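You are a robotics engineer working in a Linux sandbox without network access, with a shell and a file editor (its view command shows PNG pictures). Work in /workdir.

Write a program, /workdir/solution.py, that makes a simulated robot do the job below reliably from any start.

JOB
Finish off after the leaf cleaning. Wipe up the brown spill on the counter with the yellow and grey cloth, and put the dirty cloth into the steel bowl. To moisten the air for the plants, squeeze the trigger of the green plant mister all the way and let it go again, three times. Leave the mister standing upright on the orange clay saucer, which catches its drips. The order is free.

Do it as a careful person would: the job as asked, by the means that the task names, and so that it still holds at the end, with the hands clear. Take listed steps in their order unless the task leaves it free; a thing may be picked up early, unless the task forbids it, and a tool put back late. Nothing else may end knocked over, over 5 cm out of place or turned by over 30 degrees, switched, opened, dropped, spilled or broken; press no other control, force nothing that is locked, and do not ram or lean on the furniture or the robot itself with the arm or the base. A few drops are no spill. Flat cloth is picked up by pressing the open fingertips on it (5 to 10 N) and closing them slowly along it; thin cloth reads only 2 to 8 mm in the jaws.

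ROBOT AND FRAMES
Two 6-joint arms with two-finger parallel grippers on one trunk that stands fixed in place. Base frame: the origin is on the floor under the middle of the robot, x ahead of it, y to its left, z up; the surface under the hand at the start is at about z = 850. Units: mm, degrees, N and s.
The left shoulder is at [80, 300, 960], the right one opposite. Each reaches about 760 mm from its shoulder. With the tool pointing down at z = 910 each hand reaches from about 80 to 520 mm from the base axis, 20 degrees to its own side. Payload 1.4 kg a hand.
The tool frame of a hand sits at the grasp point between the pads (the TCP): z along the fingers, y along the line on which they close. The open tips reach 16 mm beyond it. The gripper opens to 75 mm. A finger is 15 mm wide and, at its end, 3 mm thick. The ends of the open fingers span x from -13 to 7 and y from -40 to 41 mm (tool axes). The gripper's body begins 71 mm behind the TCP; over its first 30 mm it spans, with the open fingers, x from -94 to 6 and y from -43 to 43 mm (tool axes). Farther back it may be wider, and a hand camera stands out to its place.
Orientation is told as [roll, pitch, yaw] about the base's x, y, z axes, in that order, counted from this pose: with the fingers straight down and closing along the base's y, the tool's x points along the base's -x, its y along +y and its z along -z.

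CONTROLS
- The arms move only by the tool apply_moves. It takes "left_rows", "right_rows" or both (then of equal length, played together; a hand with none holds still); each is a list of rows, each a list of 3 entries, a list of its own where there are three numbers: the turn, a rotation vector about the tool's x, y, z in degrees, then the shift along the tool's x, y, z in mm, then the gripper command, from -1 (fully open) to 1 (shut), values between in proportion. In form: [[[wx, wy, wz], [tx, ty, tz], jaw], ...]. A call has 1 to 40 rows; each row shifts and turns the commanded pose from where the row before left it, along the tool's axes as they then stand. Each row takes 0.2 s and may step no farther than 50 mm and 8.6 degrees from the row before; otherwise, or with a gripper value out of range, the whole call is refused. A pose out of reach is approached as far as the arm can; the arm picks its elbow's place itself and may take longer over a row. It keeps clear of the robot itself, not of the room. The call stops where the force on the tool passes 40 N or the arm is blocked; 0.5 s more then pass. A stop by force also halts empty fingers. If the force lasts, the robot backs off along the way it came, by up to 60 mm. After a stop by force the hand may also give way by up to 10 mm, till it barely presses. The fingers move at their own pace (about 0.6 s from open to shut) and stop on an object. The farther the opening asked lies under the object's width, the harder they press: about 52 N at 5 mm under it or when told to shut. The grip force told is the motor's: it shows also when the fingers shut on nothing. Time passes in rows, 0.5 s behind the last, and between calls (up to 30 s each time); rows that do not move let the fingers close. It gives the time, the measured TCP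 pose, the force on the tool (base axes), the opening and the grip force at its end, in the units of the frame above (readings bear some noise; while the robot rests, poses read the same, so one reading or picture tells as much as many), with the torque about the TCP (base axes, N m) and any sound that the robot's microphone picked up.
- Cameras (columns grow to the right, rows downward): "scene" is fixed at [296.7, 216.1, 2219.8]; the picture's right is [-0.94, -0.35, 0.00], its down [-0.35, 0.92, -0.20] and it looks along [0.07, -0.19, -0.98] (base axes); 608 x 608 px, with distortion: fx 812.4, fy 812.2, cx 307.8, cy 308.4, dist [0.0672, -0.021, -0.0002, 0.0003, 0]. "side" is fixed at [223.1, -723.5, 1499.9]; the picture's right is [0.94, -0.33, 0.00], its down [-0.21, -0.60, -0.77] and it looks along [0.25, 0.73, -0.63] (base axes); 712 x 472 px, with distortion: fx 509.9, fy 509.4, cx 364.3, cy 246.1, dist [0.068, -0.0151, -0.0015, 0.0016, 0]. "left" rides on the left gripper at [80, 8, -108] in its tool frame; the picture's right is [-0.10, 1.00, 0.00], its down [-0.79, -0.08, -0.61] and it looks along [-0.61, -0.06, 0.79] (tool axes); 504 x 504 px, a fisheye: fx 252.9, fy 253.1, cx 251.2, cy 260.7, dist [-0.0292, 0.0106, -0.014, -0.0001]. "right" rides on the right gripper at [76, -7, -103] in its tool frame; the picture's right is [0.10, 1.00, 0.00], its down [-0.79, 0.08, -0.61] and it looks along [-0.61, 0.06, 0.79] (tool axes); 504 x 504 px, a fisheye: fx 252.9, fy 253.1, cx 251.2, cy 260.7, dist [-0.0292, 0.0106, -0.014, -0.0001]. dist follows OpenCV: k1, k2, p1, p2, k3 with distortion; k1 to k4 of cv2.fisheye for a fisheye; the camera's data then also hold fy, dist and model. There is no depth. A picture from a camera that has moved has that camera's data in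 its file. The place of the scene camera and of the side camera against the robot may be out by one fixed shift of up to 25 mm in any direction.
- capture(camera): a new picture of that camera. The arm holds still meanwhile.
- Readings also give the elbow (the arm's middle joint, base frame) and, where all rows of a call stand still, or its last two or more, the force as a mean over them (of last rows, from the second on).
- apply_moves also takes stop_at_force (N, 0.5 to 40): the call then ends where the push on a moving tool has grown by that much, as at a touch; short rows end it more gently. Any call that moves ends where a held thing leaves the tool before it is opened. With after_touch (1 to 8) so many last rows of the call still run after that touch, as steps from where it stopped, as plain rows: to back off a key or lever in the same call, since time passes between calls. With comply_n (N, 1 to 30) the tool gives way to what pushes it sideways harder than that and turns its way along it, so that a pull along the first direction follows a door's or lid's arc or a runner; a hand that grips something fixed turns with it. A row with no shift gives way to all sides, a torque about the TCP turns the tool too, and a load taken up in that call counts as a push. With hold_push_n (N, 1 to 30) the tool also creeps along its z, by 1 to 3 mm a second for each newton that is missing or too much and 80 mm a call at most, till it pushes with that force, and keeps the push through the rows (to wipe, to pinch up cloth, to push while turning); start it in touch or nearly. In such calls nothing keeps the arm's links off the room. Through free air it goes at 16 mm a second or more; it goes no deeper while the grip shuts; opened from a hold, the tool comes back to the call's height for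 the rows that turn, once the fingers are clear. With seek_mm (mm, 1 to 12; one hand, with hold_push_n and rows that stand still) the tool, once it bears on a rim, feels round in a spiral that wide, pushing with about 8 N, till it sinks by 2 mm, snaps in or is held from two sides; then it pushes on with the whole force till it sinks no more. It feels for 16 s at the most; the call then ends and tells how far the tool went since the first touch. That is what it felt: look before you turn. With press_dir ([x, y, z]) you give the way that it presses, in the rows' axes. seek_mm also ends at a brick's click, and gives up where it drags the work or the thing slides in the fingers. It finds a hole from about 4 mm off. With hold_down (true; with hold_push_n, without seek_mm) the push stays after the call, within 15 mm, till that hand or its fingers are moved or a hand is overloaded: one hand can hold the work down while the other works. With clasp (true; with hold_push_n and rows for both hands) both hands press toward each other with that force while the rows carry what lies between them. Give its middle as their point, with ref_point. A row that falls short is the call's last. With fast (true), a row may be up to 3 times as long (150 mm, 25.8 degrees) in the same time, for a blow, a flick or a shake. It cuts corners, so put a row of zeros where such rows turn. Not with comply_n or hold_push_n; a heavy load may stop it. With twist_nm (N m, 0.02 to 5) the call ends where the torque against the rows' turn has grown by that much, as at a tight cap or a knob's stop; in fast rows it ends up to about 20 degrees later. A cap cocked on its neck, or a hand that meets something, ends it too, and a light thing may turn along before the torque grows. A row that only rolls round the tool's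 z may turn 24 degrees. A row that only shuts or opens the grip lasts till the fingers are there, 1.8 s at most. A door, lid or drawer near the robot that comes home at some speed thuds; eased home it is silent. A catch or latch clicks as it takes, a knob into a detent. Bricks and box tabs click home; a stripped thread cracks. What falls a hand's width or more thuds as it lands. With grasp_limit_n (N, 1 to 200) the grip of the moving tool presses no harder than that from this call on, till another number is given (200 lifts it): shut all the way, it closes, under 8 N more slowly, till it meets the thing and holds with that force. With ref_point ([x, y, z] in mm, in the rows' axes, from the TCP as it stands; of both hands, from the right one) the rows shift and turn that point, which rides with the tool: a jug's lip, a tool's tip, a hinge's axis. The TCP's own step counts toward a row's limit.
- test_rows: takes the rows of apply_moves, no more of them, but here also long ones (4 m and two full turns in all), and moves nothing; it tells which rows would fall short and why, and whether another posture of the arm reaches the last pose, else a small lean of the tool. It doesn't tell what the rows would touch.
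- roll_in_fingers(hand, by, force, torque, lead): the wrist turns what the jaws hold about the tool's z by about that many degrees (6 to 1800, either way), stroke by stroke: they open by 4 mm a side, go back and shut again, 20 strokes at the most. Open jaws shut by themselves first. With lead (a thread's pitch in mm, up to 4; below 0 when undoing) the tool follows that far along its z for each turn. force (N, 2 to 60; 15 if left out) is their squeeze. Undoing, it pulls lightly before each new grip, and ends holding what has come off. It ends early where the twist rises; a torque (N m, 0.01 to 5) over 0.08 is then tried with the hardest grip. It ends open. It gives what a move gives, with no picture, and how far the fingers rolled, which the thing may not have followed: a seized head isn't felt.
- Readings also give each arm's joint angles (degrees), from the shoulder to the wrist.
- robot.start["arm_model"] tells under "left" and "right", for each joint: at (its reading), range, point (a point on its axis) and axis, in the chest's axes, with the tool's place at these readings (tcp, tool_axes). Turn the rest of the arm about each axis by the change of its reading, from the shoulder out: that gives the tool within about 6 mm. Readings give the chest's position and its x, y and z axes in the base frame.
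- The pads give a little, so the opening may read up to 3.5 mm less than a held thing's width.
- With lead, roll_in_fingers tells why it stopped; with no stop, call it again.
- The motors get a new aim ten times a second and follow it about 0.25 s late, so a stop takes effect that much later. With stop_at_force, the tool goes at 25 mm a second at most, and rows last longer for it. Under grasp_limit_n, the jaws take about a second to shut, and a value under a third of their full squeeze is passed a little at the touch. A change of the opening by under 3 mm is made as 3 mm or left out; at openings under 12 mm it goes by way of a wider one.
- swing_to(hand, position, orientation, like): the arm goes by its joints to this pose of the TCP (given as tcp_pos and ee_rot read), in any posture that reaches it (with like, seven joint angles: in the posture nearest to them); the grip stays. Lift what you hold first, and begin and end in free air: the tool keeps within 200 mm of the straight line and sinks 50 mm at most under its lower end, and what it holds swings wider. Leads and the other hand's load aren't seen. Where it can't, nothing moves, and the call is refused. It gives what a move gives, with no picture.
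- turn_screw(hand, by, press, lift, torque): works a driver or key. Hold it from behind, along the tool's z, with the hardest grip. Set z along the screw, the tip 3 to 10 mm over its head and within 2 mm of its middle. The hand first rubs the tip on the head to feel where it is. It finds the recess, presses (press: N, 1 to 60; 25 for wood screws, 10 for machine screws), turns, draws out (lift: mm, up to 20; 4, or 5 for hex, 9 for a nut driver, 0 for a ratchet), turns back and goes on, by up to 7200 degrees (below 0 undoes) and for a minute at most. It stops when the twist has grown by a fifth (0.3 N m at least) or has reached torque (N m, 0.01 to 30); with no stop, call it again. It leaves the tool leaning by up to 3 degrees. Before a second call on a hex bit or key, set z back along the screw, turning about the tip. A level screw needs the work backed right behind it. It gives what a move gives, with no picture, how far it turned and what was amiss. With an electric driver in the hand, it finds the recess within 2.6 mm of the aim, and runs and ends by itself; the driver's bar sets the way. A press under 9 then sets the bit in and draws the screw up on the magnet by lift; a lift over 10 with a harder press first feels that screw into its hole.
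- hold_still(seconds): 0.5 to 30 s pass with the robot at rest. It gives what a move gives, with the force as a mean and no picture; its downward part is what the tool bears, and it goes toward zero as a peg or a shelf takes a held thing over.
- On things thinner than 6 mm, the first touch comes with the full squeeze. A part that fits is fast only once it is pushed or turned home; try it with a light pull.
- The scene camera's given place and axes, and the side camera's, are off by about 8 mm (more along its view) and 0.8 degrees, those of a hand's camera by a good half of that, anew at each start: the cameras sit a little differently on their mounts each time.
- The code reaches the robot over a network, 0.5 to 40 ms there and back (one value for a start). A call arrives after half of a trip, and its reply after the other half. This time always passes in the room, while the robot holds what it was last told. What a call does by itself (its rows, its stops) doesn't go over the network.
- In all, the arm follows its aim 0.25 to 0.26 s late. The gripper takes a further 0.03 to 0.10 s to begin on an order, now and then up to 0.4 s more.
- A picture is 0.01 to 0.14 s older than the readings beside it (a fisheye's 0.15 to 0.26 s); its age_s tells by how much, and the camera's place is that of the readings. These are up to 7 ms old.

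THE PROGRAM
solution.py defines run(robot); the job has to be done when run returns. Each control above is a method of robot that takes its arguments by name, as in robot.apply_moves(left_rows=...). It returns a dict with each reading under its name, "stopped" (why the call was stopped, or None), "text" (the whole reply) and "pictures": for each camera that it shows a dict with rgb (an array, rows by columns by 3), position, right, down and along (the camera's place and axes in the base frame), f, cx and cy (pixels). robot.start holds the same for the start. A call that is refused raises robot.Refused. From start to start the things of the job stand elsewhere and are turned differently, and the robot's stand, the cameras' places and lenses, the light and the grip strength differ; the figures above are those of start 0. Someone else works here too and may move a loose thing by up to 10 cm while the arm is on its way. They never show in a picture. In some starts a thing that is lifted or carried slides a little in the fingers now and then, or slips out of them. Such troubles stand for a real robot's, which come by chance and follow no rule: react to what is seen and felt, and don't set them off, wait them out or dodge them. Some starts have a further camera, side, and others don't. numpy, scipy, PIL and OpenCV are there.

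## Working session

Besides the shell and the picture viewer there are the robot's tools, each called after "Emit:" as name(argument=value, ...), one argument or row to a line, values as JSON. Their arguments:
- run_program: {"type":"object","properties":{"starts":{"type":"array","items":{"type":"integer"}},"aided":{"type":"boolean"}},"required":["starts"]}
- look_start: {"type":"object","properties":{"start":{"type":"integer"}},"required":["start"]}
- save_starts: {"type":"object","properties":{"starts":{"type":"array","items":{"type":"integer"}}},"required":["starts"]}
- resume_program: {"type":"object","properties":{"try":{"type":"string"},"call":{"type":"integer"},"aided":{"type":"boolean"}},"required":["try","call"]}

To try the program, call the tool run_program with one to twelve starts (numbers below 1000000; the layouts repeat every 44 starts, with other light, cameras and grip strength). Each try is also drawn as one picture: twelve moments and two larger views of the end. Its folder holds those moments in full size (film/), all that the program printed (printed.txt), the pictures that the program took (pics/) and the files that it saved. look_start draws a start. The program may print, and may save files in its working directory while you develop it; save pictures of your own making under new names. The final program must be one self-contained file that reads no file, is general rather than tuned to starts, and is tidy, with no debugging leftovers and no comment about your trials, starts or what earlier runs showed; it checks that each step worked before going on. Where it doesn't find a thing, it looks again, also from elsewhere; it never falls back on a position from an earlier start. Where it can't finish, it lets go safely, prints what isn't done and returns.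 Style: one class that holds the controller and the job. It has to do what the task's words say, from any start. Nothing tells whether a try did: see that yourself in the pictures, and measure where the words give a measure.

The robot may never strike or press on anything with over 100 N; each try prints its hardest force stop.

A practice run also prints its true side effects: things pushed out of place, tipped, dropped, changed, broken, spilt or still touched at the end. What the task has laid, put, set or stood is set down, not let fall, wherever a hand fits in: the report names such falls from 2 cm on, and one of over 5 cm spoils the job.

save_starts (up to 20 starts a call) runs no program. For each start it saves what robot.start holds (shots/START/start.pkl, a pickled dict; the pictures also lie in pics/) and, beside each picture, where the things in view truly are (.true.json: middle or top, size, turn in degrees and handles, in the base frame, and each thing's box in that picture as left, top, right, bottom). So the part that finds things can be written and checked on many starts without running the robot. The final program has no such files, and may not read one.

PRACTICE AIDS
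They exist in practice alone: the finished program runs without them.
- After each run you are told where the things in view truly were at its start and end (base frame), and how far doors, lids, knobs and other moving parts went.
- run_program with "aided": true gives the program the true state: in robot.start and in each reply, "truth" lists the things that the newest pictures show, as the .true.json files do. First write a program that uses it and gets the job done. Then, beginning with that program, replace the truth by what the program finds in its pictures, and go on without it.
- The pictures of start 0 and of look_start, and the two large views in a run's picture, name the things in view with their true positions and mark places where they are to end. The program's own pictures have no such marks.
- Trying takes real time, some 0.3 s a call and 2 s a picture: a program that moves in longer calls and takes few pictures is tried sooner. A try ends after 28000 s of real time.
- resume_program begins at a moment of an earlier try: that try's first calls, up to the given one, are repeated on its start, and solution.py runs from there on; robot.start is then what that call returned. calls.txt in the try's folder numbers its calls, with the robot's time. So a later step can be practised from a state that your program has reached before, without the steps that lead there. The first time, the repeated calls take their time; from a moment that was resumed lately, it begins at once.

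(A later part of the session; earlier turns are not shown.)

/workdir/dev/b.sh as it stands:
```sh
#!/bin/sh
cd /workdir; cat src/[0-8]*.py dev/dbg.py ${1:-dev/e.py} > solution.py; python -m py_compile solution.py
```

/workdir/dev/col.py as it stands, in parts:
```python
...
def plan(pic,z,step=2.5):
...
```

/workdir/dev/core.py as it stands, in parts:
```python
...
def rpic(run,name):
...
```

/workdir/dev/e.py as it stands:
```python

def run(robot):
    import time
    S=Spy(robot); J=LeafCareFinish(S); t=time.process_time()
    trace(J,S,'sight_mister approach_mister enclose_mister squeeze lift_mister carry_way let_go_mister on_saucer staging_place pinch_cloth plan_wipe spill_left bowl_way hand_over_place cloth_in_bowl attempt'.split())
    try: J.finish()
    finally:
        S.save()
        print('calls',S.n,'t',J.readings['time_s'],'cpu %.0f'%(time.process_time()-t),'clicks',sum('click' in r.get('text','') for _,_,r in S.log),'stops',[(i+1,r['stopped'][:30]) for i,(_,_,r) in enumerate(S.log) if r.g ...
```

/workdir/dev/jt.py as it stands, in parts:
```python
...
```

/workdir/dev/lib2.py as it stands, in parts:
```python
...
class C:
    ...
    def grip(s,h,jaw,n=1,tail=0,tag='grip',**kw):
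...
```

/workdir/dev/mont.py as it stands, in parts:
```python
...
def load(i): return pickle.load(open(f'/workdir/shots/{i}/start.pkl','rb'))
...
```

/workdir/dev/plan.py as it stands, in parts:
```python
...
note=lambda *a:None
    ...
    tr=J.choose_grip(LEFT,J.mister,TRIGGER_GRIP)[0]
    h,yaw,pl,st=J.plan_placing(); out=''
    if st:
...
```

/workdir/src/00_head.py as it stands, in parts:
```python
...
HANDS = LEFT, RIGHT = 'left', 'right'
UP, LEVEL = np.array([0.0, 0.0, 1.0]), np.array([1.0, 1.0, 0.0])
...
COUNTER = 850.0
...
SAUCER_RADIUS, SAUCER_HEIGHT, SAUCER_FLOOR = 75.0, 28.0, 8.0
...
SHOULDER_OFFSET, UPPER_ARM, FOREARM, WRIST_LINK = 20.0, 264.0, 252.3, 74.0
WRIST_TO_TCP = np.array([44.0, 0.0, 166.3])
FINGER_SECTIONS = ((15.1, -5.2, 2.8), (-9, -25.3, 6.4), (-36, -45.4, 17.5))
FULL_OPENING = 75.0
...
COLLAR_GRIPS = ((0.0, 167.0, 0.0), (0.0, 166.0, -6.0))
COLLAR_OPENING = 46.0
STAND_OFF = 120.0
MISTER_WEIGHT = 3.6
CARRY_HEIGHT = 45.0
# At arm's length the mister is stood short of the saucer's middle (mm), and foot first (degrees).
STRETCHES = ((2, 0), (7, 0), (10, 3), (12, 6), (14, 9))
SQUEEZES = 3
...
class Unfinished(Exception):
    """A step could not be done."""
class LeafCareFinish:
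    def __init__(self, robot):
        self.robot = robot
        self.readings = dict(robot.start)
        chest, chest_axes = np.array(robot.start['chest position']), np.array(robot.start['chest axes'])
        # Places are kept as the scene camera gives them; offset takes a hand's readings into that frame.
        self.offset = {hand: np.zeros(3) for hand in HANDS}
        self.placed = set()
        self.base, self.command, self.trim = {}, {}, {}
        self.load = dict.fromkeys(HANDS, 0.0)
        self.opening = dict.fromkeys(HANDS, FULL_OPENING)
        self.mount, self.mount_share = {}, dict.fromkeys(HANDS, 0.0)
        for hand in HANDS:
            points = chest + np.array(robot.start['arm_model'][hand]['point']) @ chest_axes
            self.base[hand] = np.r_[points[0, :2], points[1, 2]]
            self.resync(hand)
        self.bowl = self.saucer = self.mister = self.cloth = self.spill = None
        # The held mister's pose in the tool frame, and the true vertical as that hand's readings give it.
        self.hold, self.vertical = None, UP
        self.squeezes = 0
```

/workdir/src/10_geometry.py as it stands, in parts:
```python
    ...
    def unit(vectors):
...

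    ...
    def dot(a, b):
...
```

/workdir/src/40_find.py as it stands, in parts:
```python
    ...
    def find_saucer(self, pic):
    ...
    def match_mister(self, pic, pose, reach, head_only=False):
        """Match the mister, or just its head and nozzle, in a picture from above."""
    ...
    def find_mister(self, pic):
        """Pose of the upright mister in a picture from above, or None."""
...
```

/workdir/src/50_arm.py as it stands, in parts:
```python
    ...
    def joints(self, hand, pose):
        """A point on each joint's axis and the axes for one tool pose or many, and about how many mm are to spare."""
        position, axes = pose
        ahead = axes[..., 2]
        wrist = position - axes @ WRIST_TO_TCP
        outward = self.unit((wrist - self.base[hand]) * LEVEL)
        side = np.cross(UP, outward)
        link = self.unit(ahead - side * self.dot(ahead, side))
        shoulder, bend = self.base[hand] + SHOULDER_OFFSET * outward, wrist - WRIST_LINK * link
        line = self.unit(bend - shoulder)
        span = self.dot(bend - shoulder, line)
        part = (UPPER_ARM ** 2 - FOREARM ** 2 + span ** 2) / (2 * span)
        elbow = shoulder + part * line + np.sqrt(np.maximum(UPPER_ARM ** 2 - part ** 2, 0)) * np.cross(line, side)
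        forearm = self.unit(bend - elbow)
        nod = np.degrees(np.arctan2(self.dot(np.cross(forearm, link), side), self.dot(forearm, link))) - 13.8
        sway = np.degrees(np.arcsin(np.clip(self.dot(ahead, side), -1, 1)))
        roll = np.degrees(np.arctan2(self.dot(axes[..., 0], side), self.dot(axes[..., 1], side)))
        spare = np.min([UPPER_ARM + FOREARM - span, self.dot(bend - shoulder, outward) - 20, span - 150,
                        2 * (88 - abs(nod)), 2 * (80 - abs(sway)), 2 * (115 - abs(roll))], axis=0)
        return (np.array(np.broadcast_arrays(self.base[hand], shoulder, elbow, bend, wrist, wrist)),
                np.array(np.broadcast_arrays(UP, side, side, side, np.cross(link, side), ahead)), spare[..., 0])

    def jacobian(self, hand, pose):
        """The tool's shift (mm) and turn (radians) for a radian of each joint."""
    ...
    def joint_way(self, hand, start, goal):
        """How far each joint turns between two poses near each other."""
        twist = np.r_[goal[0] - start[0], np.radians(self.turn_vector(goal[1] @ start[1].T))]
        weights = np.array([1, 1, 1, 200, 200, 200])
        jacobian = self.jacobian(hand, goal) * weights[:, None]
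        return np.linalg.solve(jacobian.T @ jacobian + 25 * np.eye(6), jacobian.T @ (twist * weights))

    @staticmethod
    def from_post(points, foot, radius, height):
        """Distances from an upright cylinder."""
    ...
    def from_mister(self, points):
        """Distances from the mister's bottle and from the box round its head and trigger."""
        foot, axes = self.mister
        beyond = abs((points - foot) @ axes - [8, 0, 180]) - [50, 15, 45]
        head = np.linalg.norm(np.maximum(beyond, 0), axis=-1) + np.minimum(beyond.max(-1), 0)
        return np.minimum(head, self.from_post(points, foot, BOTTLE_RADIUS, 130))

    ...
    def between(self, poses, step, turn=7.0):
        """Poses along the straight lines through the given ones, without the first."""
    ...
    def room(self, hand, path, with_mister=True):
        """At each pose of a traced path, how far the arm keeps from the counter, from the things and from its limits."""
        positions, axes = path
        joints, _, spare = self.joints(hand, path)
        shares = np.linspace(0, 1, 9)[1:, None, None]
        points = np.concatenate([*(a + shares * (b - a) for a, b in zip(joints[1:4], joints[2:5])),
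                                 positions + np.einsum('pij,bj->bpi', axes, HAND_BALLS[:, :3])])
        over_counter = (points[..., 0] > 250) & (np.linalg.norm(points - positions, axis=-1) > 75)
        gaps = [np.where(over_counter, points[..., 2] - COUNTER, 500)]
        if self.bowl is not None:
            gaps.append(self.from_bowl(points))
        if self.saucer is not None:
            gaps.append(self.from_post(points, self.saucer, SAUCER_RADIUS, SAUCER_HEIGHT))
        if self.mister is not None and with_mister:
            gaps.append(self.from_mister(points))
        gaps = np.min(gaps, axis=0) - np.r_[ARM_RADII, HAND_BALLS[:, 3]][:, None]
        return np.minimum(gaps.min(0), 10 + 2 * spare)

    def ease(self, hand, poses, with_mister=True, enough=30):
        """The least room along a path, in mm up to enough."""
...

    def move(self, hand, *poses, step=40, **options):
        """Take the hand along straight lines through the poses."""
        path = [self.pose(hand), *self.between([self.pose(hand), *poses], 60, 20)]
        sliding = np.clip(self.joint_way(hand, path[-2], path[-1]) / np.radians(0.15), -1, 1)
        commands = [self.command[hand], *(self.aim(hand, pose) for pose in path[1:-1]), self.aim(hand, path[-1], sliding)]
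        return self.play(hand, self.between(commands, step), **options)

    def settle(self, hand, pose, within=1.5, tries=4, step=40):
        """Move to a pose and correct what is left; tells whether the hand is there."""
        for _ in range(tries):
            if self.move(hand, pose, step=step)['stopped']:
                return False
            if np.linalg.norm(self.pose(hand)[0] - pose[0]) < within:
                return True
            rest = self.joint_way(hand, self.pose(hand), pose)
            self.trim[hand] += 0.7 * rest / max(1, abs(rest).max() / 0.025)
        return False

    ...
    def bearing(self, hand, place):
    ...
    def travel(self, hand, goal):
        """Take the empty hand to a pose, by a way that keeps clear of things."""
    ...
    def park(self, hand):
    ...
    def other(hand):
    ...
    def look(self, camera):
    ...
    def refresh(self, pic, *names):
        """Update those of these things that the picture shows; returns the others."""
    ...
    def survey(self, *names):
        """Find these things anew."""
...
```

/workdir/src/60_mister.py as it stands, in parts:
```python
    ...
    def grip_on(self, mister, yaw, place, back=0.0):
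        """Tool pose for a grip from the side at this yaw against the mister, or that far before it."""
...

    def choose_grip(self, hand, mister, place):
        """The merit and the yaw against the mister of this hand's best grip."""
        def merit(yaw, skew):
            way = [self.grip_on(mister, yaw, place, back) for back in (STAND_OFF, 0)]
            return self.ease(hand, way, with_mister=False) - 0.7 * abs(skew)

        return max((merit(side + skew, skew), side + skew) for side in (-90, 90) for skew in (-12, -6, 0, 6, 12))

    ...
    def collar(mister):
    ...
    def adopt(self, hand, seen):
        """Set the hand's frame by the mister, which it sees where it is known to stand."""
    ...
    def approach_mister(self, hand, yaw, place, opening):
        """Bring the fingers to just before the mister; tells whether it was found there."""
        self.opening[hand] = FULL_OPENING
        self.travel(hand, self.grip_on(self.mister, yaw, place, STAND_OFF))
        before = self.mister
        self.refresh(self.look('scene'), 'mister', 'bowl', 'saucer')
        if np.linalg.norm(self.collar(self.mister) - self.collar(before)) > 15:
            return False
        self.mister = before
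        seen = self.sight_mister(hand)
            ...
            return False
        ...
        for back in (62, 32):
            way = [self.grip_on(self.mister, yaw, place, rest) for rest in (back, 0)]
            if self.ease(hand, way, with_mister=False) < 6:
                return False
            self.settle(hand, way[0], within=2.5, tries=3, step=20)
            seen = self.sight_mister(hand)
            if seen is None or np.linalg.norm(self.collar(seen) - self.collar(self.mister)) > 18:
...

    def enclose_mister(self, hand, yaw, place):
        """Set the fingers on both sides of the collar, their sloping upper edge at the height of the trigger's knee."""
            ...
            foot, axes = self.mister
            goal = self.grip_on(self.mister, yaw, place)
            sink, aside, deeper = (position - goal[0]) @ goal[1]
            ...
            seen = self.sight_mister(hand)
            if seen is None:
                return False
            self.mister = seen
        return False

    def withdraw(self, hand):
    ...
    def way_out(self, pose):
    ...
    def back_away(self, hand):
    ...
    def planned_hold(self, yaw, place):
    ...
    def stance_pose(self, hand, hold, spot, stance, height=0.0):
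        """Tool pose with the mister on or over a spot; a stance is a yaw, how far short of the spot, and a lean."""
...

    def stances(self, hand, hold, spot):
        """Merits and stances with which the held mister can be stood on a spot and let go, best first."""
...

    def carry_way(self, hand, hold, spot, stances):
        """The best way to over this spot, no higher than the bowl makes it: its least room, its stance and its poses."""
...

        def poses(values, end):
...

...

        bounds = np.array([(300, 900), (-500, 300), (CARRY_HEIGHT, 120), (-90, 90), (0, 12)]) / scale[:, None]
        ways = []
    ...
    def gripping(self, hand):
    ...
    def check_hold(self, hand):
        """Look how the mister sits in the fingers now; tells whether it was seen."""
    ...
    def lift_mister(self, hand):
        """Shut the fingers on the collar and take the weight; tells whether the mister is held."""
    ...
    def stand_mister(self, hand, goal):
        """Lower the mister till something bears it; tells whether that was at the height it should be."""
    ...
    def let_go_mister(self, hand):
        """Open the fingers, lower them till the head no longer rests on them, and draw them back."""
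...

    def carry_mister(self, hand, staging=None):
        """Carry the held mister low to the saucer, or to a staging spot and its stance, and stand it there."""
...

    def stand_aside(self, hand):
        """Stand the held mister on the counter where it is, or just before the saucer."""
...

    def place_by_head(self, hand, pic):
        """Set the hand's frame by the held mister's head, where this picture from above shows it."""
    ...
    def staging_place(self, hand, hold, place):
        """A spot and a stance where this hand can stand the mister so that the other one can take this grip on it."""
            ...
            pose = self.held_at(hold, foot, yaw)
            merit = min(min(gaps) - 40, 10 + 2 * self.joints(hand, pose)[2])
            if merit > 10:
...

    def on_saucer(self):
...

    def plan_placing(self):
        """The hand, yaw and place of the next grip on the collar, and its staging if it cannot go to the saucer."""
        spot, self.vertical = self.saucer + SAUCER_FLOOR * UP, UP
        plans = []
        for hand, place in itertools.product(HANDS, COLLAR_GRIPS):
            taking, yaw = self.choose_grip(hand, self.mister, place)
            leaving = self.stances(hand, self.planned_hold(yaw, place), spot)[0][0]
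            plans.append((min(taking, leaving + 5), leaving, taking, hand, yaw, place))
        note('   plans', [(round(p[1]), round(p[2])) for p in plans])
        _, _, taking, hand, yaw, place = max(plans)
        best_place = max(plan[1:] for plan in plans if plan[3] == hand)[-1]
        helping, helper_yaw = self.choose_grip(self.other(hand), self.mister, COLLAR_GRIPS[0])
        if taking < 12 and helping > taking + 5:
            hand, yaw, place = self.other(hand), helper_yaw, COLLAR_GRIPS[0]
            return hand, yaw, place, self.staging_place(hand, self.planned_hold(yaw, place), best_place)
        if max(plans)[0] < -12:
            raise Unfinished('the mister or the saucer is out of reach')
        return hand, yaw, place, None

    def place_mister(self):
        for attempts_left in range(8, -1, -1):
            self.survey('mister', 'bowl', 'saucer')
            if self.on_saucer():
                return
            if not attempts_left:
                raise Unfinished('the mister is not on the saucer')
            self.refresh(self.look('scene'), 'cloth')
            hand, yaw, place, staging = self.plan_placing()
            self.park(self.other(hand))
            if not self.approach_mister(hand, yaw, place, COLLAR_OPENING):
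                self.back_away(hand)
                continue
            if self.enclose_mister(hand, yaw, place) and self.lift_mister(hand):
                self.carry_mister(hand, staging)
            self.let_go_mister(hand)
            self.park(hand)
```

```bash
cd /workdir && grep -n "fit\|approach\|enclose\|plans\|let_go" runs/017_start41/notes.txt | sed -n '10,24p' | cut -c1-170; for s in 35 34 38 20; do echo == $s; sed -n '/lift_mister right/,/on_saucer/p' runs/017_start$s/notes.txt | cut -c1-150; done
```

```text
16:#34 fit 7 l 1.00 foot [699.8  44.2 852.2] rot [ 1.1  0.2 -0.2] edge [ 11.3  -1.2 169.1] op 74.9 true [710.0, 44.0, 931.0] yaw -89.0 tilt 0 trig -0.0
17:#38 fit 8 l 1.00 foot [699.4  43.8 851.5] rot [ 1.1  0.4 -0.3] edge [ 16.2   1.2 169.6] op 74.9 true [710.0, 44.0, 931.0] yaw -89.0 tilt 0 trig -0.0
18:#38 enclose_mister left -> True
22:#42 fit 9 l 0.98 foot [699.9  47.6 851.7] rot [1.1 0.4 0.5] edge [ 12.3  -0.7 172.3] op 74.9 true [710.0, 47.0, 931.0] yaw -88.0 tilt 0 trig -0.0
25:   plans [(-222, 30), (-230, 30), (-7, 22), (-6, 15)]
26:#50 fit 10 r 0.97 foot [701.4  32.9 827.4] rot [-1.6  1.6 -1.2] edge [-19.6 119.2 191. ] op 74.9 true [709.0, 46.0, 931.0] yaw -88.0 tilt 0 trig -0.0
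27:#53 fit 11 r 0.97 foot [699.   41.6 854.7] rot [-1.4  1.7 -2. ] edge [-14.9  62.3 162.4] op 46.1 true [709.0, 46.0, 931.0] yaw -88.0 tilt 0 trig -0.0
28:#57 fit 12 r 0.97 foot [697.4  40.5 853.3] rot [-1.5  2.3 -2.4] edge [ -7.7  32.2 161.5] op 46.1 true [709.0, 46.0, 931.0] yaw -88.0 tilt 0 trig -0.0
29:#57 approach_mister right -> True
30:#64 fit 13 r 0.40 foot [659.   29.9 830.1] rot [-3.1 15.4  4.1] edge [  3.2   5.3 191.2] op 46.1 true [718.0, 39.0, 934.0] yaw -68.0 tilt 6 trig -0.0
31:#64 enclose_mister right -> False
32:#69 fit 14 r 0.96 foot [712.9  36.  855.2] rot [-1.4  2.6 -1.2] edge [  3.4  16.2 159.1] op 47.0 true [714.0, 32.0, 931.0] yaw -71.0 tilt 0 trig -0.0
33:#70 let_go_mister right -> None
35:   plans [(-222, 23), (-230, 26), (-7, 23), (-6, 26)]
36:#77 fit 15 r 0.96 foot [701.6  23.3 842.7] rot [-1.2  2.2 16.5] edge [ 14.2 118.9 177.8] op 74.9 true [714.0, 32.0, 931.0] yaw -71.0 tilt 0 trig -0.0
== 35
#104 lift_mister right -> True
#106 fit 24 r 1.00 foot [667.5  59.5 897. ] rot [1.3 2.1 7.3] edge [ -0.2  -0.2 163.6] op 28.3 true [674.0, 69.0, 974.0] yaw -85.0 tilt 0 trig -0.0
   head 0.82 [2.7 4.5 0. ]
#107 carry_way right -> (32.1 (36.7 10 3) ([ 689.3   45.5 1040. ]/[-8.6 91.5 10.9] [ 766.2  -51.5 1043.8]/[-10.4  80.   15.2] [ 795.4 -186.4 1043.2]/[
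#110 fit 25 r 1.00 foot [ 770.9 -218.3  904.5] rot [ 2.6 -2.  35. ] edge [ -0.2  -0.9 163.7] op 28.3 true [774.0, -215.0, 983.0] yaw -56.0 tilt 4 trig
   head 0.70 [ 4.9 -6.6  0. ]
#114 fit 26 r 1.00 foot [ 768.6 -217.4  899.1] rot [ 2.7 -1.3 35.1] edge [ -0.2  -1.  163.8] op 28.3 true [769.0, -211.0, 977.0] yaw -56.0 tilt 3 trig
   head 0.69 [ 0.9 -4.2  0. ]
   too high by [-1.  -1.  -0.4]
#123 fit 27 r 0.97 foot [ 764.9 -218.3  858.3] rot [ 2.9  2.1 34.6] edge [  1.4   6.  165.2] op 46.3 true [770.0, -205.0, 939.0] yaw -56.0 tilt 0 trig
#124 let_go_mister right -> None
#126 on_saucer -> True
== 34
#63 lift_mister right -> True
#65 fit 15 r 1.00 foot [707.8 100.9 899.9] rot [ 4.5 -4.8  1.3] edge [ -0.1  -0.5 168.9] op 28.5 true [662.0, 96.0, 976.0] yaw -89.0 tilt 0 trig -0.0
   head 0.94 [-1.6  4.5  0. ]
#66 carry_way right -> (29.1 (7.6 10 3) ([ 717.5   49.8 1045.5]/[ 2.1 86.2  5.2] [ 731.2   23.6 1045.5]/[ 2.6 86.2  4.7] [ 735.4   17.5 1045.5]/[ 3.5 
#69 fit 16 r 0.98 foot [829.9 -62.5 909.1] rot [ 4.4 -8.4  5.9] edge [ -0.1  -0.7 169. ] op 28.5 true [783.0, -68.0, 986.0] yaw -84.0 tilt 3 trig -0.0
   head 0.79 [16.7 -5.8  0. ]
#73 fit 17 r 0.98 foot [829.  -60.4 893.9] rot [ 4.1 -6.9  6.1] edge [ -0.1  -0.6 169. ] op 28.5 true [768.0, -62.0, 969.0] yaw -84.0 tilt 1 trig -0.0
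   head 0.85 [-3.8 -2.8  0. ]
   too high by [-0.1  0.1 -0.6]
#82 fit 18 r 0.96 foot [828.8 -61.2 859.6] rot [ 3.  -5.6  6.6] edge [ -2.5   3.9 170. ] op 46.4 true [774.0, -59.0, 939.0] yaw -84.0 tilt 0 trig -0.0
#83 let_go_mister right -> None
#85 on_saucer -> True
== 38
#74 lift_mister right -> True
#76 fit 18 r 1.00 foot [684.2 -21.  899.5] rot [ 5.  -0.4  4.5] edge [ -0.2   0.7 163.5] op 28.1 true [666.0, -43.0, 976.0] yaw -86.0 tilt 0 trig -0.0
   head 0.87 [1.8 0.1 0. ]
#77 carry_way right -> (22.8 (-16.0 12 6) ([ 718.3  -77.4 1039.9]/[ 2.1 90.   5.2] [ 754.8 -128.4 1039.9]/[ 3.3 90.1  4. ] [ 755.1 -128.9 1039.9]/[ 4.
#80 fit 19 r 1.00 foot [ 837.7 -223.   912.4] rot [  4.2  -6.5 -13.7] edge [ -0.1   0.5 163.7] op 28.1 true [808.0, -240.0, 989.0] yaw -105.0 tilt 5 t
   head 0.68 [ 7.7 -0.1  0. ]
   too high by [-0.2 -0.4  0.1]
#89 fit 20 r 0.99 foot [ 835.7 -225.1  859.6] rot [  4.4  -1.2 -13.3] edge [  1.2  11.5 167. ] op 46.0 true [804.0, -245.0, 939.0] yaw -105.0 tilt 0 t
#90 let_go_mister right -> None
#92 on_saucer -> True
== 20
#63 lift_mister right -> True
#65 fit 15 r 0.98 foot [679.5  -5.6 893.8] rot [ 2.4 -2.5 -0.4] edge [  0.   -0.6 166.8] op 28.5 true [661.0, -1.0, 971.0] yaw -90.0 tilt 1 trig -0.0
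   head 0.88 [2.  3.3 0. ]
#66 carry_way right -> (22.2 (42.2 2 0) ([ 696.   -27.6 1043.3]/[-1.  87.9  4.5] [ 780.5 -113.  1043.3]/[-4.  87.7  7.2] [ 825.7 -218.9 1045.3]/[-8.  
#69 fit 16 r 0.98 foot [ 792.2 -275.3  905.4] rot [ 1.  -4.3 41.4] edge [  0.2  -0.9 167.1] op 28.5 true [772.0, -269.0, 987.0] yaw -48.0 tilt 2 trig 
   head 0.60 [ 7.7 -0.7  0. ]
#73 fit 17 r 0.98 foot [ 791.  -273.4  894.9] rot [ 1.6 -3.2 41.6] edge [  0.2  -0.9 167.1] op 28.5 true [766.0, -268.0, 975.0] yaw -48.0 tilt 2 trig 
   head 0.57 [-0.1 -1.7  0. ]
   too high by [-0.5 -1.  -2.2]
#81 fit 18 r 0.95 foot [ 790.1 -276.5  855.3] rot [-0.3 -3.2 41.8] edge [ -4.7  -0.  167.9] op 46.4 true [765.0, -266.0, 939.0] yaw -48.0 tilt 0 trig 
#82 let_go_mister right -> None
#84 on_saucer -> True
```

```bash
cd /workdir && python dev/jt.py 017_start41 right 47 64 | cut -c1-170 | grep -v hold; grep -n "fit\|approach\|enclose\|plans\|let_go" runs/017_start41/notes.txt | sed -n '25,30p' | cut -c1-170
```

```text
47 appl cmd [604.6  23.4 993.7] [ 37.7  91.2 -32.6 110.8] meas [603.6  25.1 999.5] [ 37.1  90.8 -31.8 110.7] read [ 37.1  90.7 -31.7]  
51 appl cmd [662.5  28.8 969.2] [ 51.   70.6 -22.5  62.1] meas [660.1  30.1 974.6] [ 50.3  71.2 -22.9  63.3] read [ 50.3  71.2 -23. ]  
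54 appl cmd [692.5  36.3 972.6] [ 59.2  54.3 -14.4  31.9] meas [691.3  37.6 980.1] [ 58.5  54.6 -14.7  32.4] read [ 58.6  54.4 -14.6]  
55 appl cmd [691.7  36.3 968.5] [ 59.4  55.  -15.2  33. ] meas [691.5  36.6 976.2] [ 58.8  54.8 -15.   32.8] read [ 58.9  54.5 -14.8]  
58 appl cmd [712.7  40.5 973. ] [67.6 37.4 -5.  10.9] meas [711.7  41.8 976.7] [67.4 36.8 -4.3 10.4] read [67.5 36.6 -4.2]  
59 appl cmd [711.9  40.5 984.5] [66.2 38.8 -6.7 12.3] meas [711.4  41.2 975.3] [67.  38.5 -6.1 12. ] read [67.  38.4 -6. ]  
60 appl cmd [712.4  41.1 986.9] [66.5 37.5 -5.3 11. ] meas [711.8  42.1 975.3] [67.1 38.2 -5.8 11.6] read [67.2 38.  -5.8]  
61 appl cmd [724.6  41.7 980.8] [76.6 18.3  4.3  0.4] meas [720.8  43.  964.6] [76.2 20.7  4.8  0.9] read [76.2 20.5  4.9]  
62 appl cmd [726.2  42.4 990.2] [76.8 17.3  3.2  0.2] meas [720.7  42.3 954. ] [78.6 17.   7.2  0.2] read [78.6 17.1  7.1]  
37:#81 fit 16 r 0.98 foot [700.2  24.8 854.4] rot [-1.   2.2 15.8] edge [  5.8  61.  163.2] op 46.1 true [714.0, 32.0, 931.0] yaw -71.0 tilt 0 trig -0.0
38:#84 fit 17 r 0.99 foot [700.8  24.3 853.2] rot [-1.   2.4 14.5] edge [  3.2  32.6 163. ] op 46.1 true [714.0, 32.0, 931.0] yaw -71.0 tilt 0 trig -0.0
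39:#84 approach_mister right -> True
40:#90 fit 18 r 0.94 foot [703.9  26.6 854.3] rot [-0.9  2.8 14.7] edge [ -1.3   6.3 173.7] op 46.1 true [713.0, 30.0, 931.0] yaw -71.0 tilt 0 trig -0.0
41:   #91 None ['right hand out of reach, approached as far as the arm can: row 3 (row 3: the arm is stretched; short']
42:#94 fit 19 r 0.17 foot [710.9  27.3 852.2] rot [-0.7 -3.8 13.7] edge [ -9.  -10.  282.9] op 46.1 true [714.0, 33.0, 933.0] yaw -74.0 tilt 4 trig -0.0
```

```bash
cd /workdir && cat > /tmp/s.py <<'E'
exec(open('/workdir/dev/core.py').read())
import pickle
class R: pass
for st in (35,34,38,20):
    run='017_start%d'%st
    r=R(); r.start=load(st); J=LeafCareFinish(r)
    L=pickle.load(open('/workdir/runs/%s/log.pkl'%run,'rb'))
    names=sorted(f.split('/')[-1][:-4] for f in glob.glob('/workdir/runs/%s/pics/*scene.png'%run))[1:]
    caps=[(i,x) for i,x in enumerate(L) if x[0]=='capture' and x[1]['camera']=='scene']; done=0
    for n,(i,(k,kw,rr)) in zip(names,caps):
        T={t['name']:t for t in rr['truth']}
        if 'plant mister' not in T or 'plant saucer' not in T: continue
        m=T['plant mister']; c=np.array(m['centre']); s=np.array(T['plant saucer']['centre'])
        on=np.linalg.norm((c-s)[:2])<40
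        if (i==0 or on) and done<1:
            p=rpic(run,n); sa=J.find_saucer(p); out=''
            if c[2]<945:
                done+=on; f=J.find_mister(p); h=J.match_mister(p,(np.r_[f[0][:2],c[2]-81],f[1]),12,head_only=True)[2][0]; out='mister err %s head err %s'%((f[0]-c)[:2],(h-c)[:2])
            print(st,i+1,'z',c[2],'saucer err',(sa-s)[:2],out)
E
python /tmp/s.py
```

```text
35 1 z 931.0 saucer err [  0.8 -22. ] mister err [ -0.3 -12.3] head err [-0.8 -9.8]
35 111 z 983.0 saucer err [  0.8 -20.8] 
35 115 z 977.0 saucer err [  0.8 -20.8] 
35 126 z 939.0 saucer err [  1.5 -21. ] mister err [  3.7 -19.7] head err [ -0.1 -19.5]
34 1 z 931.0 saucer err [ 39.2 -14.7] mister err [31.5 -8.3] head err [32.1 -3.8]
34 70 z 986.0 saucer err [ 39.  -13.5] 
34 74 z 969.0 saucer err [ 39.5 -14.4] 
34 85 z 939.0 saucer err [ 38.8 -15. ] mister err [ 43.5 -12.1] head err [ 37.9 -10.4]
38 1 z 931.0 saucer err [22.8  7.8] mister err [19.   8.7] head err [17.1  8.7]
38 81 z 989.0 saucer err [22.8  7.3] 
38 92 z 939.0 saucer err [22.8  7.8] mister err [27.8  6.1] head err [23.8  6.2]
20 1 z 931.0 saucer err [ 14.5 -11.5] mister err [ 11.6 -10.3] head err [  9.7 -10.2]
20 70 z 987.0 saucer err [ 14.2 -12. ] 
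20 74 z 975.0 saucer err [ 14.7 -12.8] 
20 84 z 939.0 saucer err [ 15.5 -12.6] mister err [ 18.2 -13. ] head err [ 12.3 -12.5]
```

```bash
cd /workdir && python - <<'E'
p='src/50_arm.py'; s=open(p).read()
s=s.replace("return np.minimum(gaps.min(0), 10 + 2 * spare)","return np.min([gaps.min(0), 10 + 2 * spare, 6 * spare - 12], axis=0)")
s=s.replace("25 * np.eye(6), jacobian.T","400 * np.eye(6), jacobian.T")
s=s.replace('''    def move(self, hand, *poses, step=40, **options):
        """Take the hand along straight lines through the poses."""
        path = [self.pose(hand), *self.between([self.pose(hand), *poses], 60, 20)]
''','''    def reachable(self, hand, pose):
        """The pose, drawn in as far as it takes to keep the elbow a little bent."""
        points, _, _ = self.joints(hand, pose)
        span = points[3] - points[1]
        return pose[0] - max(0, np.linalg.norm(span) - LONGEST_SPAN) * self.unit(span), pose[1]

    def move(self, hand, *poses, step=40, **options):
        """Take the hand along straight lines through the poses."""
        path = [self.pose(hand), *(self.reachable(hand, pose) for pose in self.between([self.pose(hand), *poses], 60, 20))]
''')
s=s.replace('''whether the hand is there."""
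        for _ in range(tries):''','''whether the hand is there."""
        pose = self.reachable(hand, pose)
        for _ in range(tries):''')
open(p,'w').write(s)

p='src/00_head.py'; s=open(p).read()
s=s.replace("WRIST_TO_TCP =","LONGEST_SPAN = UPPER_ARM + FOREARM - 2.5\nWRIST_TO_TCP =")
s=s.replace("STRETCHES = ((2, 0), (7, 0), (10, 3), (12, 6), (14, 9))","STRETCHES = ((-2, 0), (4, 0), (8, 3), (11, 6), (13, 9), (15, 12))")
open(p,'w').write(s)

p='src/60_mister.py'; s=open(p).read()
# approach: abort when the grip turns out tighter than planned
s=s.replace('''        self.opening[hand] = FULL_OPENING
        self.travel(hand, self.grip_on(self.mister, yaw, place, STAND_OFF))
''','''        self.opening[hand] = FULL_OPENING
        self.least_room = min(self.grip_room(hand, self.mister, yaw, place) - 6, 14)
        self.travel(hand, self.grip_on(self.mister, yaw, place, STAND_OFF))
''')
s=s.replace('''            way = [self.grip_on(self.mister, yaw, place, rest) for rest in (back, 0)]
            if self.ease(hand, way, with_mister=False) < 6:
                return False
            self.settle(hand, way[0], within=2.5, tries=3, step=20)
''','''            if self.grip_room(hand, self.mister, yaw, place) < self.least_room:
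                return False
            self.settle(hand, self.grip_on(self.mister, yaw, place, back), within=2.5, tries=3, step=20)
''')
a=s.index('    def choose_grip('); b=s.index('    @staticmethod\n    def collar(')
s=s[:a]+'''    def grip_room(self, hand, mister, yaw, place):
        return self.ease(hand, [self.grip_on(mister, yaw, place, back) for back in (STAND_OFF, 0)], with_mister=False)

    def choose_grip(self, hand, mister, place):
        """The merit and the yaw against the mister of this hand's best grip."""
        return max((self.grip_room(hand, mister, side + skew, place) - 0.7 * abs(skew), side + skew)
                   for side in (-90, 90) for skew in (-12, -6, 0, 6, 12))

'''+s[b:]
s=s.replace('''                return True
            if deeper < -15:''','''                return True
            if self.grip_room(hand, self.mister, yaw, place) < self.least_room - 6:
                return False
            if deeper < -15:''')
s=s.replace('''            if seen is None:
                return False
            self.mister = seen
        return False
''','''            if seen is None:
                return False
            self.adopt(hand, seen)
        return False
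''')
s=s.replace('''            foot, axes = self.mister
            goal = self.grip_on(self.mister, yaw, place)''','''            goal = self.grip_on(self.mister, yaw, place)''')
a=s.index('    def stances('); b=s.index('    def carry_way(')
s=s[:a]+'''    def stance_merit(self, hand, hold, spot, stance):
        over, down = (self.stance_pose(hand, hold, spot, stance, height) for height in (CARRY_HEIGHT - SAUCER_FLOOR, 0))
        room = self.ease(hand, [over, down, *self.way_out(down)], with_mister=False, enough=27)
        return room - 0.4 * stance[1] - 0.7 * stance[2] - 0.03 * abs(stance[0])

    def stances(self, hand, hold, spot):
        """Merits and stances with which the held mister can be stood on a spot and let go, best first."""
        choices = [max((self.stance_merit(hand, hold, spot, (yaw, *stretch)), (yaw, *stretch))
                       for yaw in yaws for stretch in STRETCHES)
                   for yaws in self.bearing(hand, spot) + np.arange(-70, 71, 10).reshape(5, 3)]
        return [choice for choice in sorted(choices, reverse=True) if choice[0] >= max(choices)[0] - 12]

'''+s[b:]
a=s.index('    def carry_mister('); b=s.index('    def stand_aside(')
s=s[:a]+'''    def carry_mister(self, hand, staging, least_merit):
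        """Carry the held mister to the saucer, or to a staging spot and its stance, and stand it there.

        Where the way has less merit than that, as after a slide in the fingers, it is stood aside for a new grip.
        """
        stance = None
        for _ in range(9):
            self.check_hold(hand)
            if not self.gripping(hand):
                return
            pic = self.look('scene')
            self.refresh(pic, 'saucer', 'bowl')
            self.place_by_head(hand, pic)
            spot = self.saucer + SAUCER_FLOOR * UP if staging is None else staging[0]
            stances = self.stances(hand, self.hold, spot) if staging is None else [(30, staging[1])]
            note('   stances', [(round(m), np.round(s)) for m, s in stances], least_merit)
            if stances[0][0] < least_merit:
                break
            distance = np.inf
            if stance and (staging or self.stance_merit(hand, self.hold, spot, stance) > stances[0][0] - 7):
                over = self.stance_pose(hand, self.hold, spot, stance, COUNTER + CARRY_HEIGHT - spot[2])
                distance = np.linalg.norm((self.reachable(hand, over)[0] - self.pose(hand)[0])[:2])
            if distance > 30:
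                room, stance, way = self.carry_way(hand, self.hold, spot, stances)
                if room < min(least_merit, 0):
                    break
                self.move(hand, *way, step=20)
                continue
            if distance < 6:
                if self.stand_mister(hand, self.stance_pose(hand, self.hold, spot, stance)):
                    return
                self.load[hand] = MISTER_WEIGHT
            self.settle(hand, over, within=3, tries=3, step=12)
        if self.gripping(hand):
            self.stand_aside(hand)

'''+s[b:]
a=s.index('    def plan_placing(')
s=s[:a]+'''    def plan_placing(self):
        """The next grip on the collar: its hand, yaw and place, its staging if it has one, else its merit at the saucer."""
        spot, self.vertical = self.saucer + SAUCER_FLOOR * UP, UP
        plans = []
        for hand, place in itertools.product(HANDS, COLLAR_GRIPS):
            taking, yaw = self.choose_grip(hand, self.mister, place)
            leaving = self.stances(hand, self.planned_hold(yaw, place), spot)[0][0]
            plans.append((min(taking, leaving + 10), leaving, taking, hand, yaw, place))
        note('   plans', [(round(p[1]), round(p[2])) for p in plans])
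        merit, leaving, taking, hand, yaw, place = max(plans)
        best_place = max(plan[1:] for plan in plans if plan[3] == hand)[-1]
        helping, helper_yaw = self.choose_grip(self.other(hand), self.mister, COLLAR_GRIPS[0])
        if taking < 22 and helping > taking + 5:
            hand, yaw, place = self.other(hand), helper_yaw, COLLAR_GRIPS[0]
            return hand, yaw, place, self.staging_place(hand, self.planned_hold(yaw, place), best_place), 0
        if merit < -12:
            raise Unfinished('the mister or the saucer is out of reach')
        return hand, yaw, place, None, leaving

    def place_mister(self):
        for attempts_left in range(9, -1, -1):
            self.survey('mister', 'bowl', 'saucer')
            if self.on_saucer():
                return
            if not attempts_left:
                raise Unfinished('the mister is not on the saucer')
            self.refresh(self.look('scene'), 'cloth')
            hand, yaw, place, staging, merit = self.plan_placing()
            self.park(self.other(hand))
            if not self.approach_mister(hand, yaw, place, COLLAR_OPENING):
                self.back_away(hand)
                continue
            if self.enclose_mister(hand, yaw, place) and self.lift_mister(hand):
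                self.carry_mister(hand, staging, min(merit - 10, 0) if attempts_left > 3 else -22)
            self.let_go_mister(hand)
            self.park(hand)
'''
s=s.replace("merit = min(min(gaps) - 40, 10 + 2 * self.joints(hand, pose)[2])","merit = min(min(gaps) - 40, 2 * self.joints(hand, pose)[2])")
s=s.replace("(0, 12)]) / scale","(0, 14)]) / scale")
open(p,'w').write(s)
p='src/00_head.py'; s=open(p).read()
s=s.replace("        self.squeezes = 0\n","        self.least_room = 0.0\n        self.squeezes = 0\n")
open(p,'w').write(s)
E
sed -i 's/h,yaw,pl,st=J.plan_placing()/h,yaw,pl,st,_=J.plan_placing()/g' dev/plan.py; dev/b.sh; (OMP_NUM_THREADS=1 python dev/plan.py $(seq 0 21) > /tmp/p1 &  OMP_NUM_THREADS=1 python dev/plan.py $(seq 22 43) > /tmp/p2; wait); cat /tmp/p1 /tmp/p2 | cut -c1-130
```

```text
0 trig 6 right -90 0.0 take 30 leave 27 carry 30 [-12.  -2.   0.] h [45, 45, 45, 45] bowl 28   7s
1 trig 24 right -90 0.0 take 30 leave 28 carry 32 [ 3. -2.  0.] h [45, 45, 45, 45] bowl 28   7s
2 trig 24 right -90 -6.0 take 30 leave 21 carry 28 [10.  8.  3.] h [45, 45, 45, 47] bowl 28   5s
3 trig 24 right -90 0.0 take 30 leave 27 carry 48 [24. -2.  0.] h [45, 45, 45, 45] bowl 28   4s
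4 trig 24 right -90 0.0 take 30 leave 28 carry 67 [-7. -2.  0.] h [45, 45, 45, 45] bowl 28   8s
5 trig 24 right -90 0.0 take 30 leave 27 carry 67 [-23.  -2.   0.] h [45, 45, 45, 45] bowl 28   5s
6 trig 24 right -90 0.0 take 30 leave 28 carry 54 [-3. -2.  0.] h [45, 45, 45, 45] bowl 28   5s
7 trig 24 right -90 0.0 take 30 leave 27 carry 58 [19. -2.  0.] h [45, 45, 45, 45] bowl 28   5s
8 trig 24 right -90 0.0 take 30 leave 27 carry 49 [16. -2.  0.] h [45, 45, 45, 45] bowl 28   4s
9 trig 24 right -90 -6.0 take 30 leave 18 carry 40 [ 5. 11.  6.] h [45, 45, 45, 48] bowl 28   5s
10 trig 24 right -90 0.0 take 30 leave 28 carry 42 [-3. -2.  0.] h [45, 45, 45, 45] bowl 28   5s
11 trig 24 right -90 -6.0 take 30 leave 21 carry 27 [10.  8.  3.] h [45, 45, 45, 47] bowl 28   6s
12 trig 24 right -90 0.0 take 30 leave 22 carry 36 [-1.  8.  3.] h [45, 45, 45, 47] bowl 28   4s
13 trig 24 right -90 0.0 take 30 leave 27 carry 61 [-29.  -2.   0.] h [45, 45, 45, 45] bowl 28   6s
14 trig 24 right -90 0.0 take 30 leave 27 carry 48 [-36.  -2.   0.] h [45, 45, 45, 45] bowl 28   6s
15 trig 24 right -90 -6.0 take 30 leave 22 carry 30 [4. 8. 3.] h [45, 45, 45, 47] bowl 28   4s
16 trig 24 right -90 -6.0 take 30 leave 18 carry 44 [ 6. 11.  6.] h [45, 45, 45, 48] bowl 28   5s
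17 trig 24 right -90 0.0 take 30 leave 28 carry 35 [ 1. -2.  0.] h [45, 45, 45, 45] bowl 28   7s
18 trig 24 right -90 -6.0 take 30 leave 18 carry 29 [ 8. 11.  6.] h [45, 45, 45, 48] bowl 28   6s
19 trig 24 right -90 0.0 take 30 leave 28 carry 58 [ 2. -2.  0.] h [45, 45, 45, 45] bowl 28   8s
20 trig 24 right -90 0.0 take 30 leave 7 carry 23 [43.  8.  3.] h [45, 113, 97, 47] bowl 28   3s
21 trig 24 right -90 0.0 take 30 leave 28 carry 62 [-8. -2.  0.] h [45, 45, 45, 45] bowl 28   7s
22 trig 24 right -90 0.0 take 30 leave 27 carry 46 [25. -2.  0.] h [45, 45, 45, 45] bowl 28   3s
23 trig 24 right -90 0.0 take 30 leave 24 carry 31 [-47.   4.   0.] h [45, 45, 45, 45] bowl 28   4s
24 trig 24 right -90 0.0 take 30 leave 21 carry 30 [20. -2.  0.] h [45, 45, 45, 45] bowl 28   4s
25 trig 24 right -90 0.0 take 30 leave 26 carry 36 [46. -2.  0.] h [45, 45, 45, 45] bowl 28   5s
26 trig 24 right -90 0.0 take 30 leave 22 carry 24 [12.  4.  0.] h [45, 45, 45, 45] bowl 28   8s
27 trig 24 right -90 -6.0 take 30 leave 18 carry 30 [-2. 11.  6.] h [45, 45, 45, 48] bowl 28   4s
28 trig 24 right -90 0.0 take 30 leave 26 carry 36 [45. -2.  0.] h [45, 45, 45, 45] bowl 28   3s
29 trig 24 right -90 0.0 take 30 leave 27 carry 49 [-25.  -2.   0.] h [45, 45, 45, 45] bowl 28   9s
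30 trig 24 right -90 0.0 take 30 leave 27 carry 48 [27. -2.  0.] h [45, 45, 45, 45] bowl 28   3s
31 trig 24 right -90 -6.0 take 30 leave 18 carry 31 [ 6. 11.  6.] h [45, 45, 45, 48] bowl 28   5s
32 trig 24 right -90 0.0 take 30 leave 28 carry 56 [ 4. -2.  0.] h [45, 45, 45, 45] bowl 28   5s
33 trig 24 right -90 -6.0 take 30 leave 5 carry 21 [37. 13.  9.] h [45, 120, 90, 50] bowl 23   2s
34 trig 6 left -90 0.0 take 30 leave 12 carry 28 [-26.  15.  12.] h [45, 45, 45, 52] bowl 28   3s
35 trig 24 right -90 0.0 take 30 leave 22 carry 31 [28. -2.  0.] h [45, 50, 49, 45] bowl 24 stage [680.  60.] 0  4s
36 trig 6 right -90 0.0 take 30 leave 0 carry 20 [45. 11.  6.] h [45, 47, 50, 48] bowl 24   2s
37 trig 24 right -90 0.0 take 30 leave 14 carry 28 [44.  8.  3.] h [45, 45, 48, 47] bowl 28   3s
38 trig 24 right -90 0.0 take 30 leave 1 carry 34 [-16.  11.   6.] h [45, 45, 45, 48] bowl 23   2s
39 trig 24 right -90 -6.0 take 30 leave 18 carry 43 [-3. 11.  6.] h [45, 45, 45, 48] bowl 28   4s
40 trig 24 right -90 0.0 take 30 leave 26 carry 26 [12. -2.  0.] h [45, 45, 45, 45] bowl 28   5s
41 trig 24 right -90 0.0 take 30 leave 2 carry 1 [29. 11.  6.] h [45, 47, 49, 48] bowl 24   2s
42 trig 24 right -90 -6.0 take 30 leave 17 carry 7 [41. 11.  6.] h [46, 48, 50, 48] bowl 24 stage [680.  60.] 0  4s
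43 trig 24 right -90 -6.0 take 30 leave 18 carry 28 [12. 11.  6.] h [45, 45, 45, 48] bowl 28   4s
```

```bash
cd /workdir && python - <<'E'
p='src/50_arm.py'; s=open(p).read()
s=s.replace("return np.min([gaps.min(0), 10 + 2 * spare, 6 * spare - 12], axis=0)","return np.minimum(gaps.min(0), 10 + 2 * spare)")
s=s.replace("""        spare = np.min([UPPER_ARM + FOREARM - span, self.dot(bend - shoulder, outward) - 20, span - 150,
""","""        slack = UPPER_ARM + FOREARM - span
        spare = np.min([slack, 3 * slack - 11, self.dot(bend - shoulder, outward) - 20, span - 150,
""")
open(p,'w').write(s)
p='dev/e.py'; s=open(p).read()
s=s.replace("if r.get('stopped')],'reach'","if r.get('stopped')][:4],'reach'").replace("in r.get('text','')],'heard'","in r.get('text','')][:6],'heard'")
open(p,'w').write(s)
E
dev/b.sh; OMP_NUM_THREADS=1 python dev/plan.py 0 34 36 41 | cut -c1-130
```

```text
0 trig 16 right -90 0.0 take 30 leave 27 carry 30 [-12.  -2.   0.] h [45, 45, 45, 45] bowl 28   8s
34 trig 16 left -90 0.0 take 30 leave 12 carry 28 [-26.  15.  12.] h [45, 45, 45, 52] bowl 28   4s
36 trig 16 right -90 0.0 take 30 leave 0 carry 20 [45. 11.  6.] h [45, 47, 50, 48] bowl 24   2s
41 trig 24 right -90 0.0 take 30 leave 2 carry 1 [29. 11.  6.] h [45, 47, 49, 48] bowl 24   3s
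```

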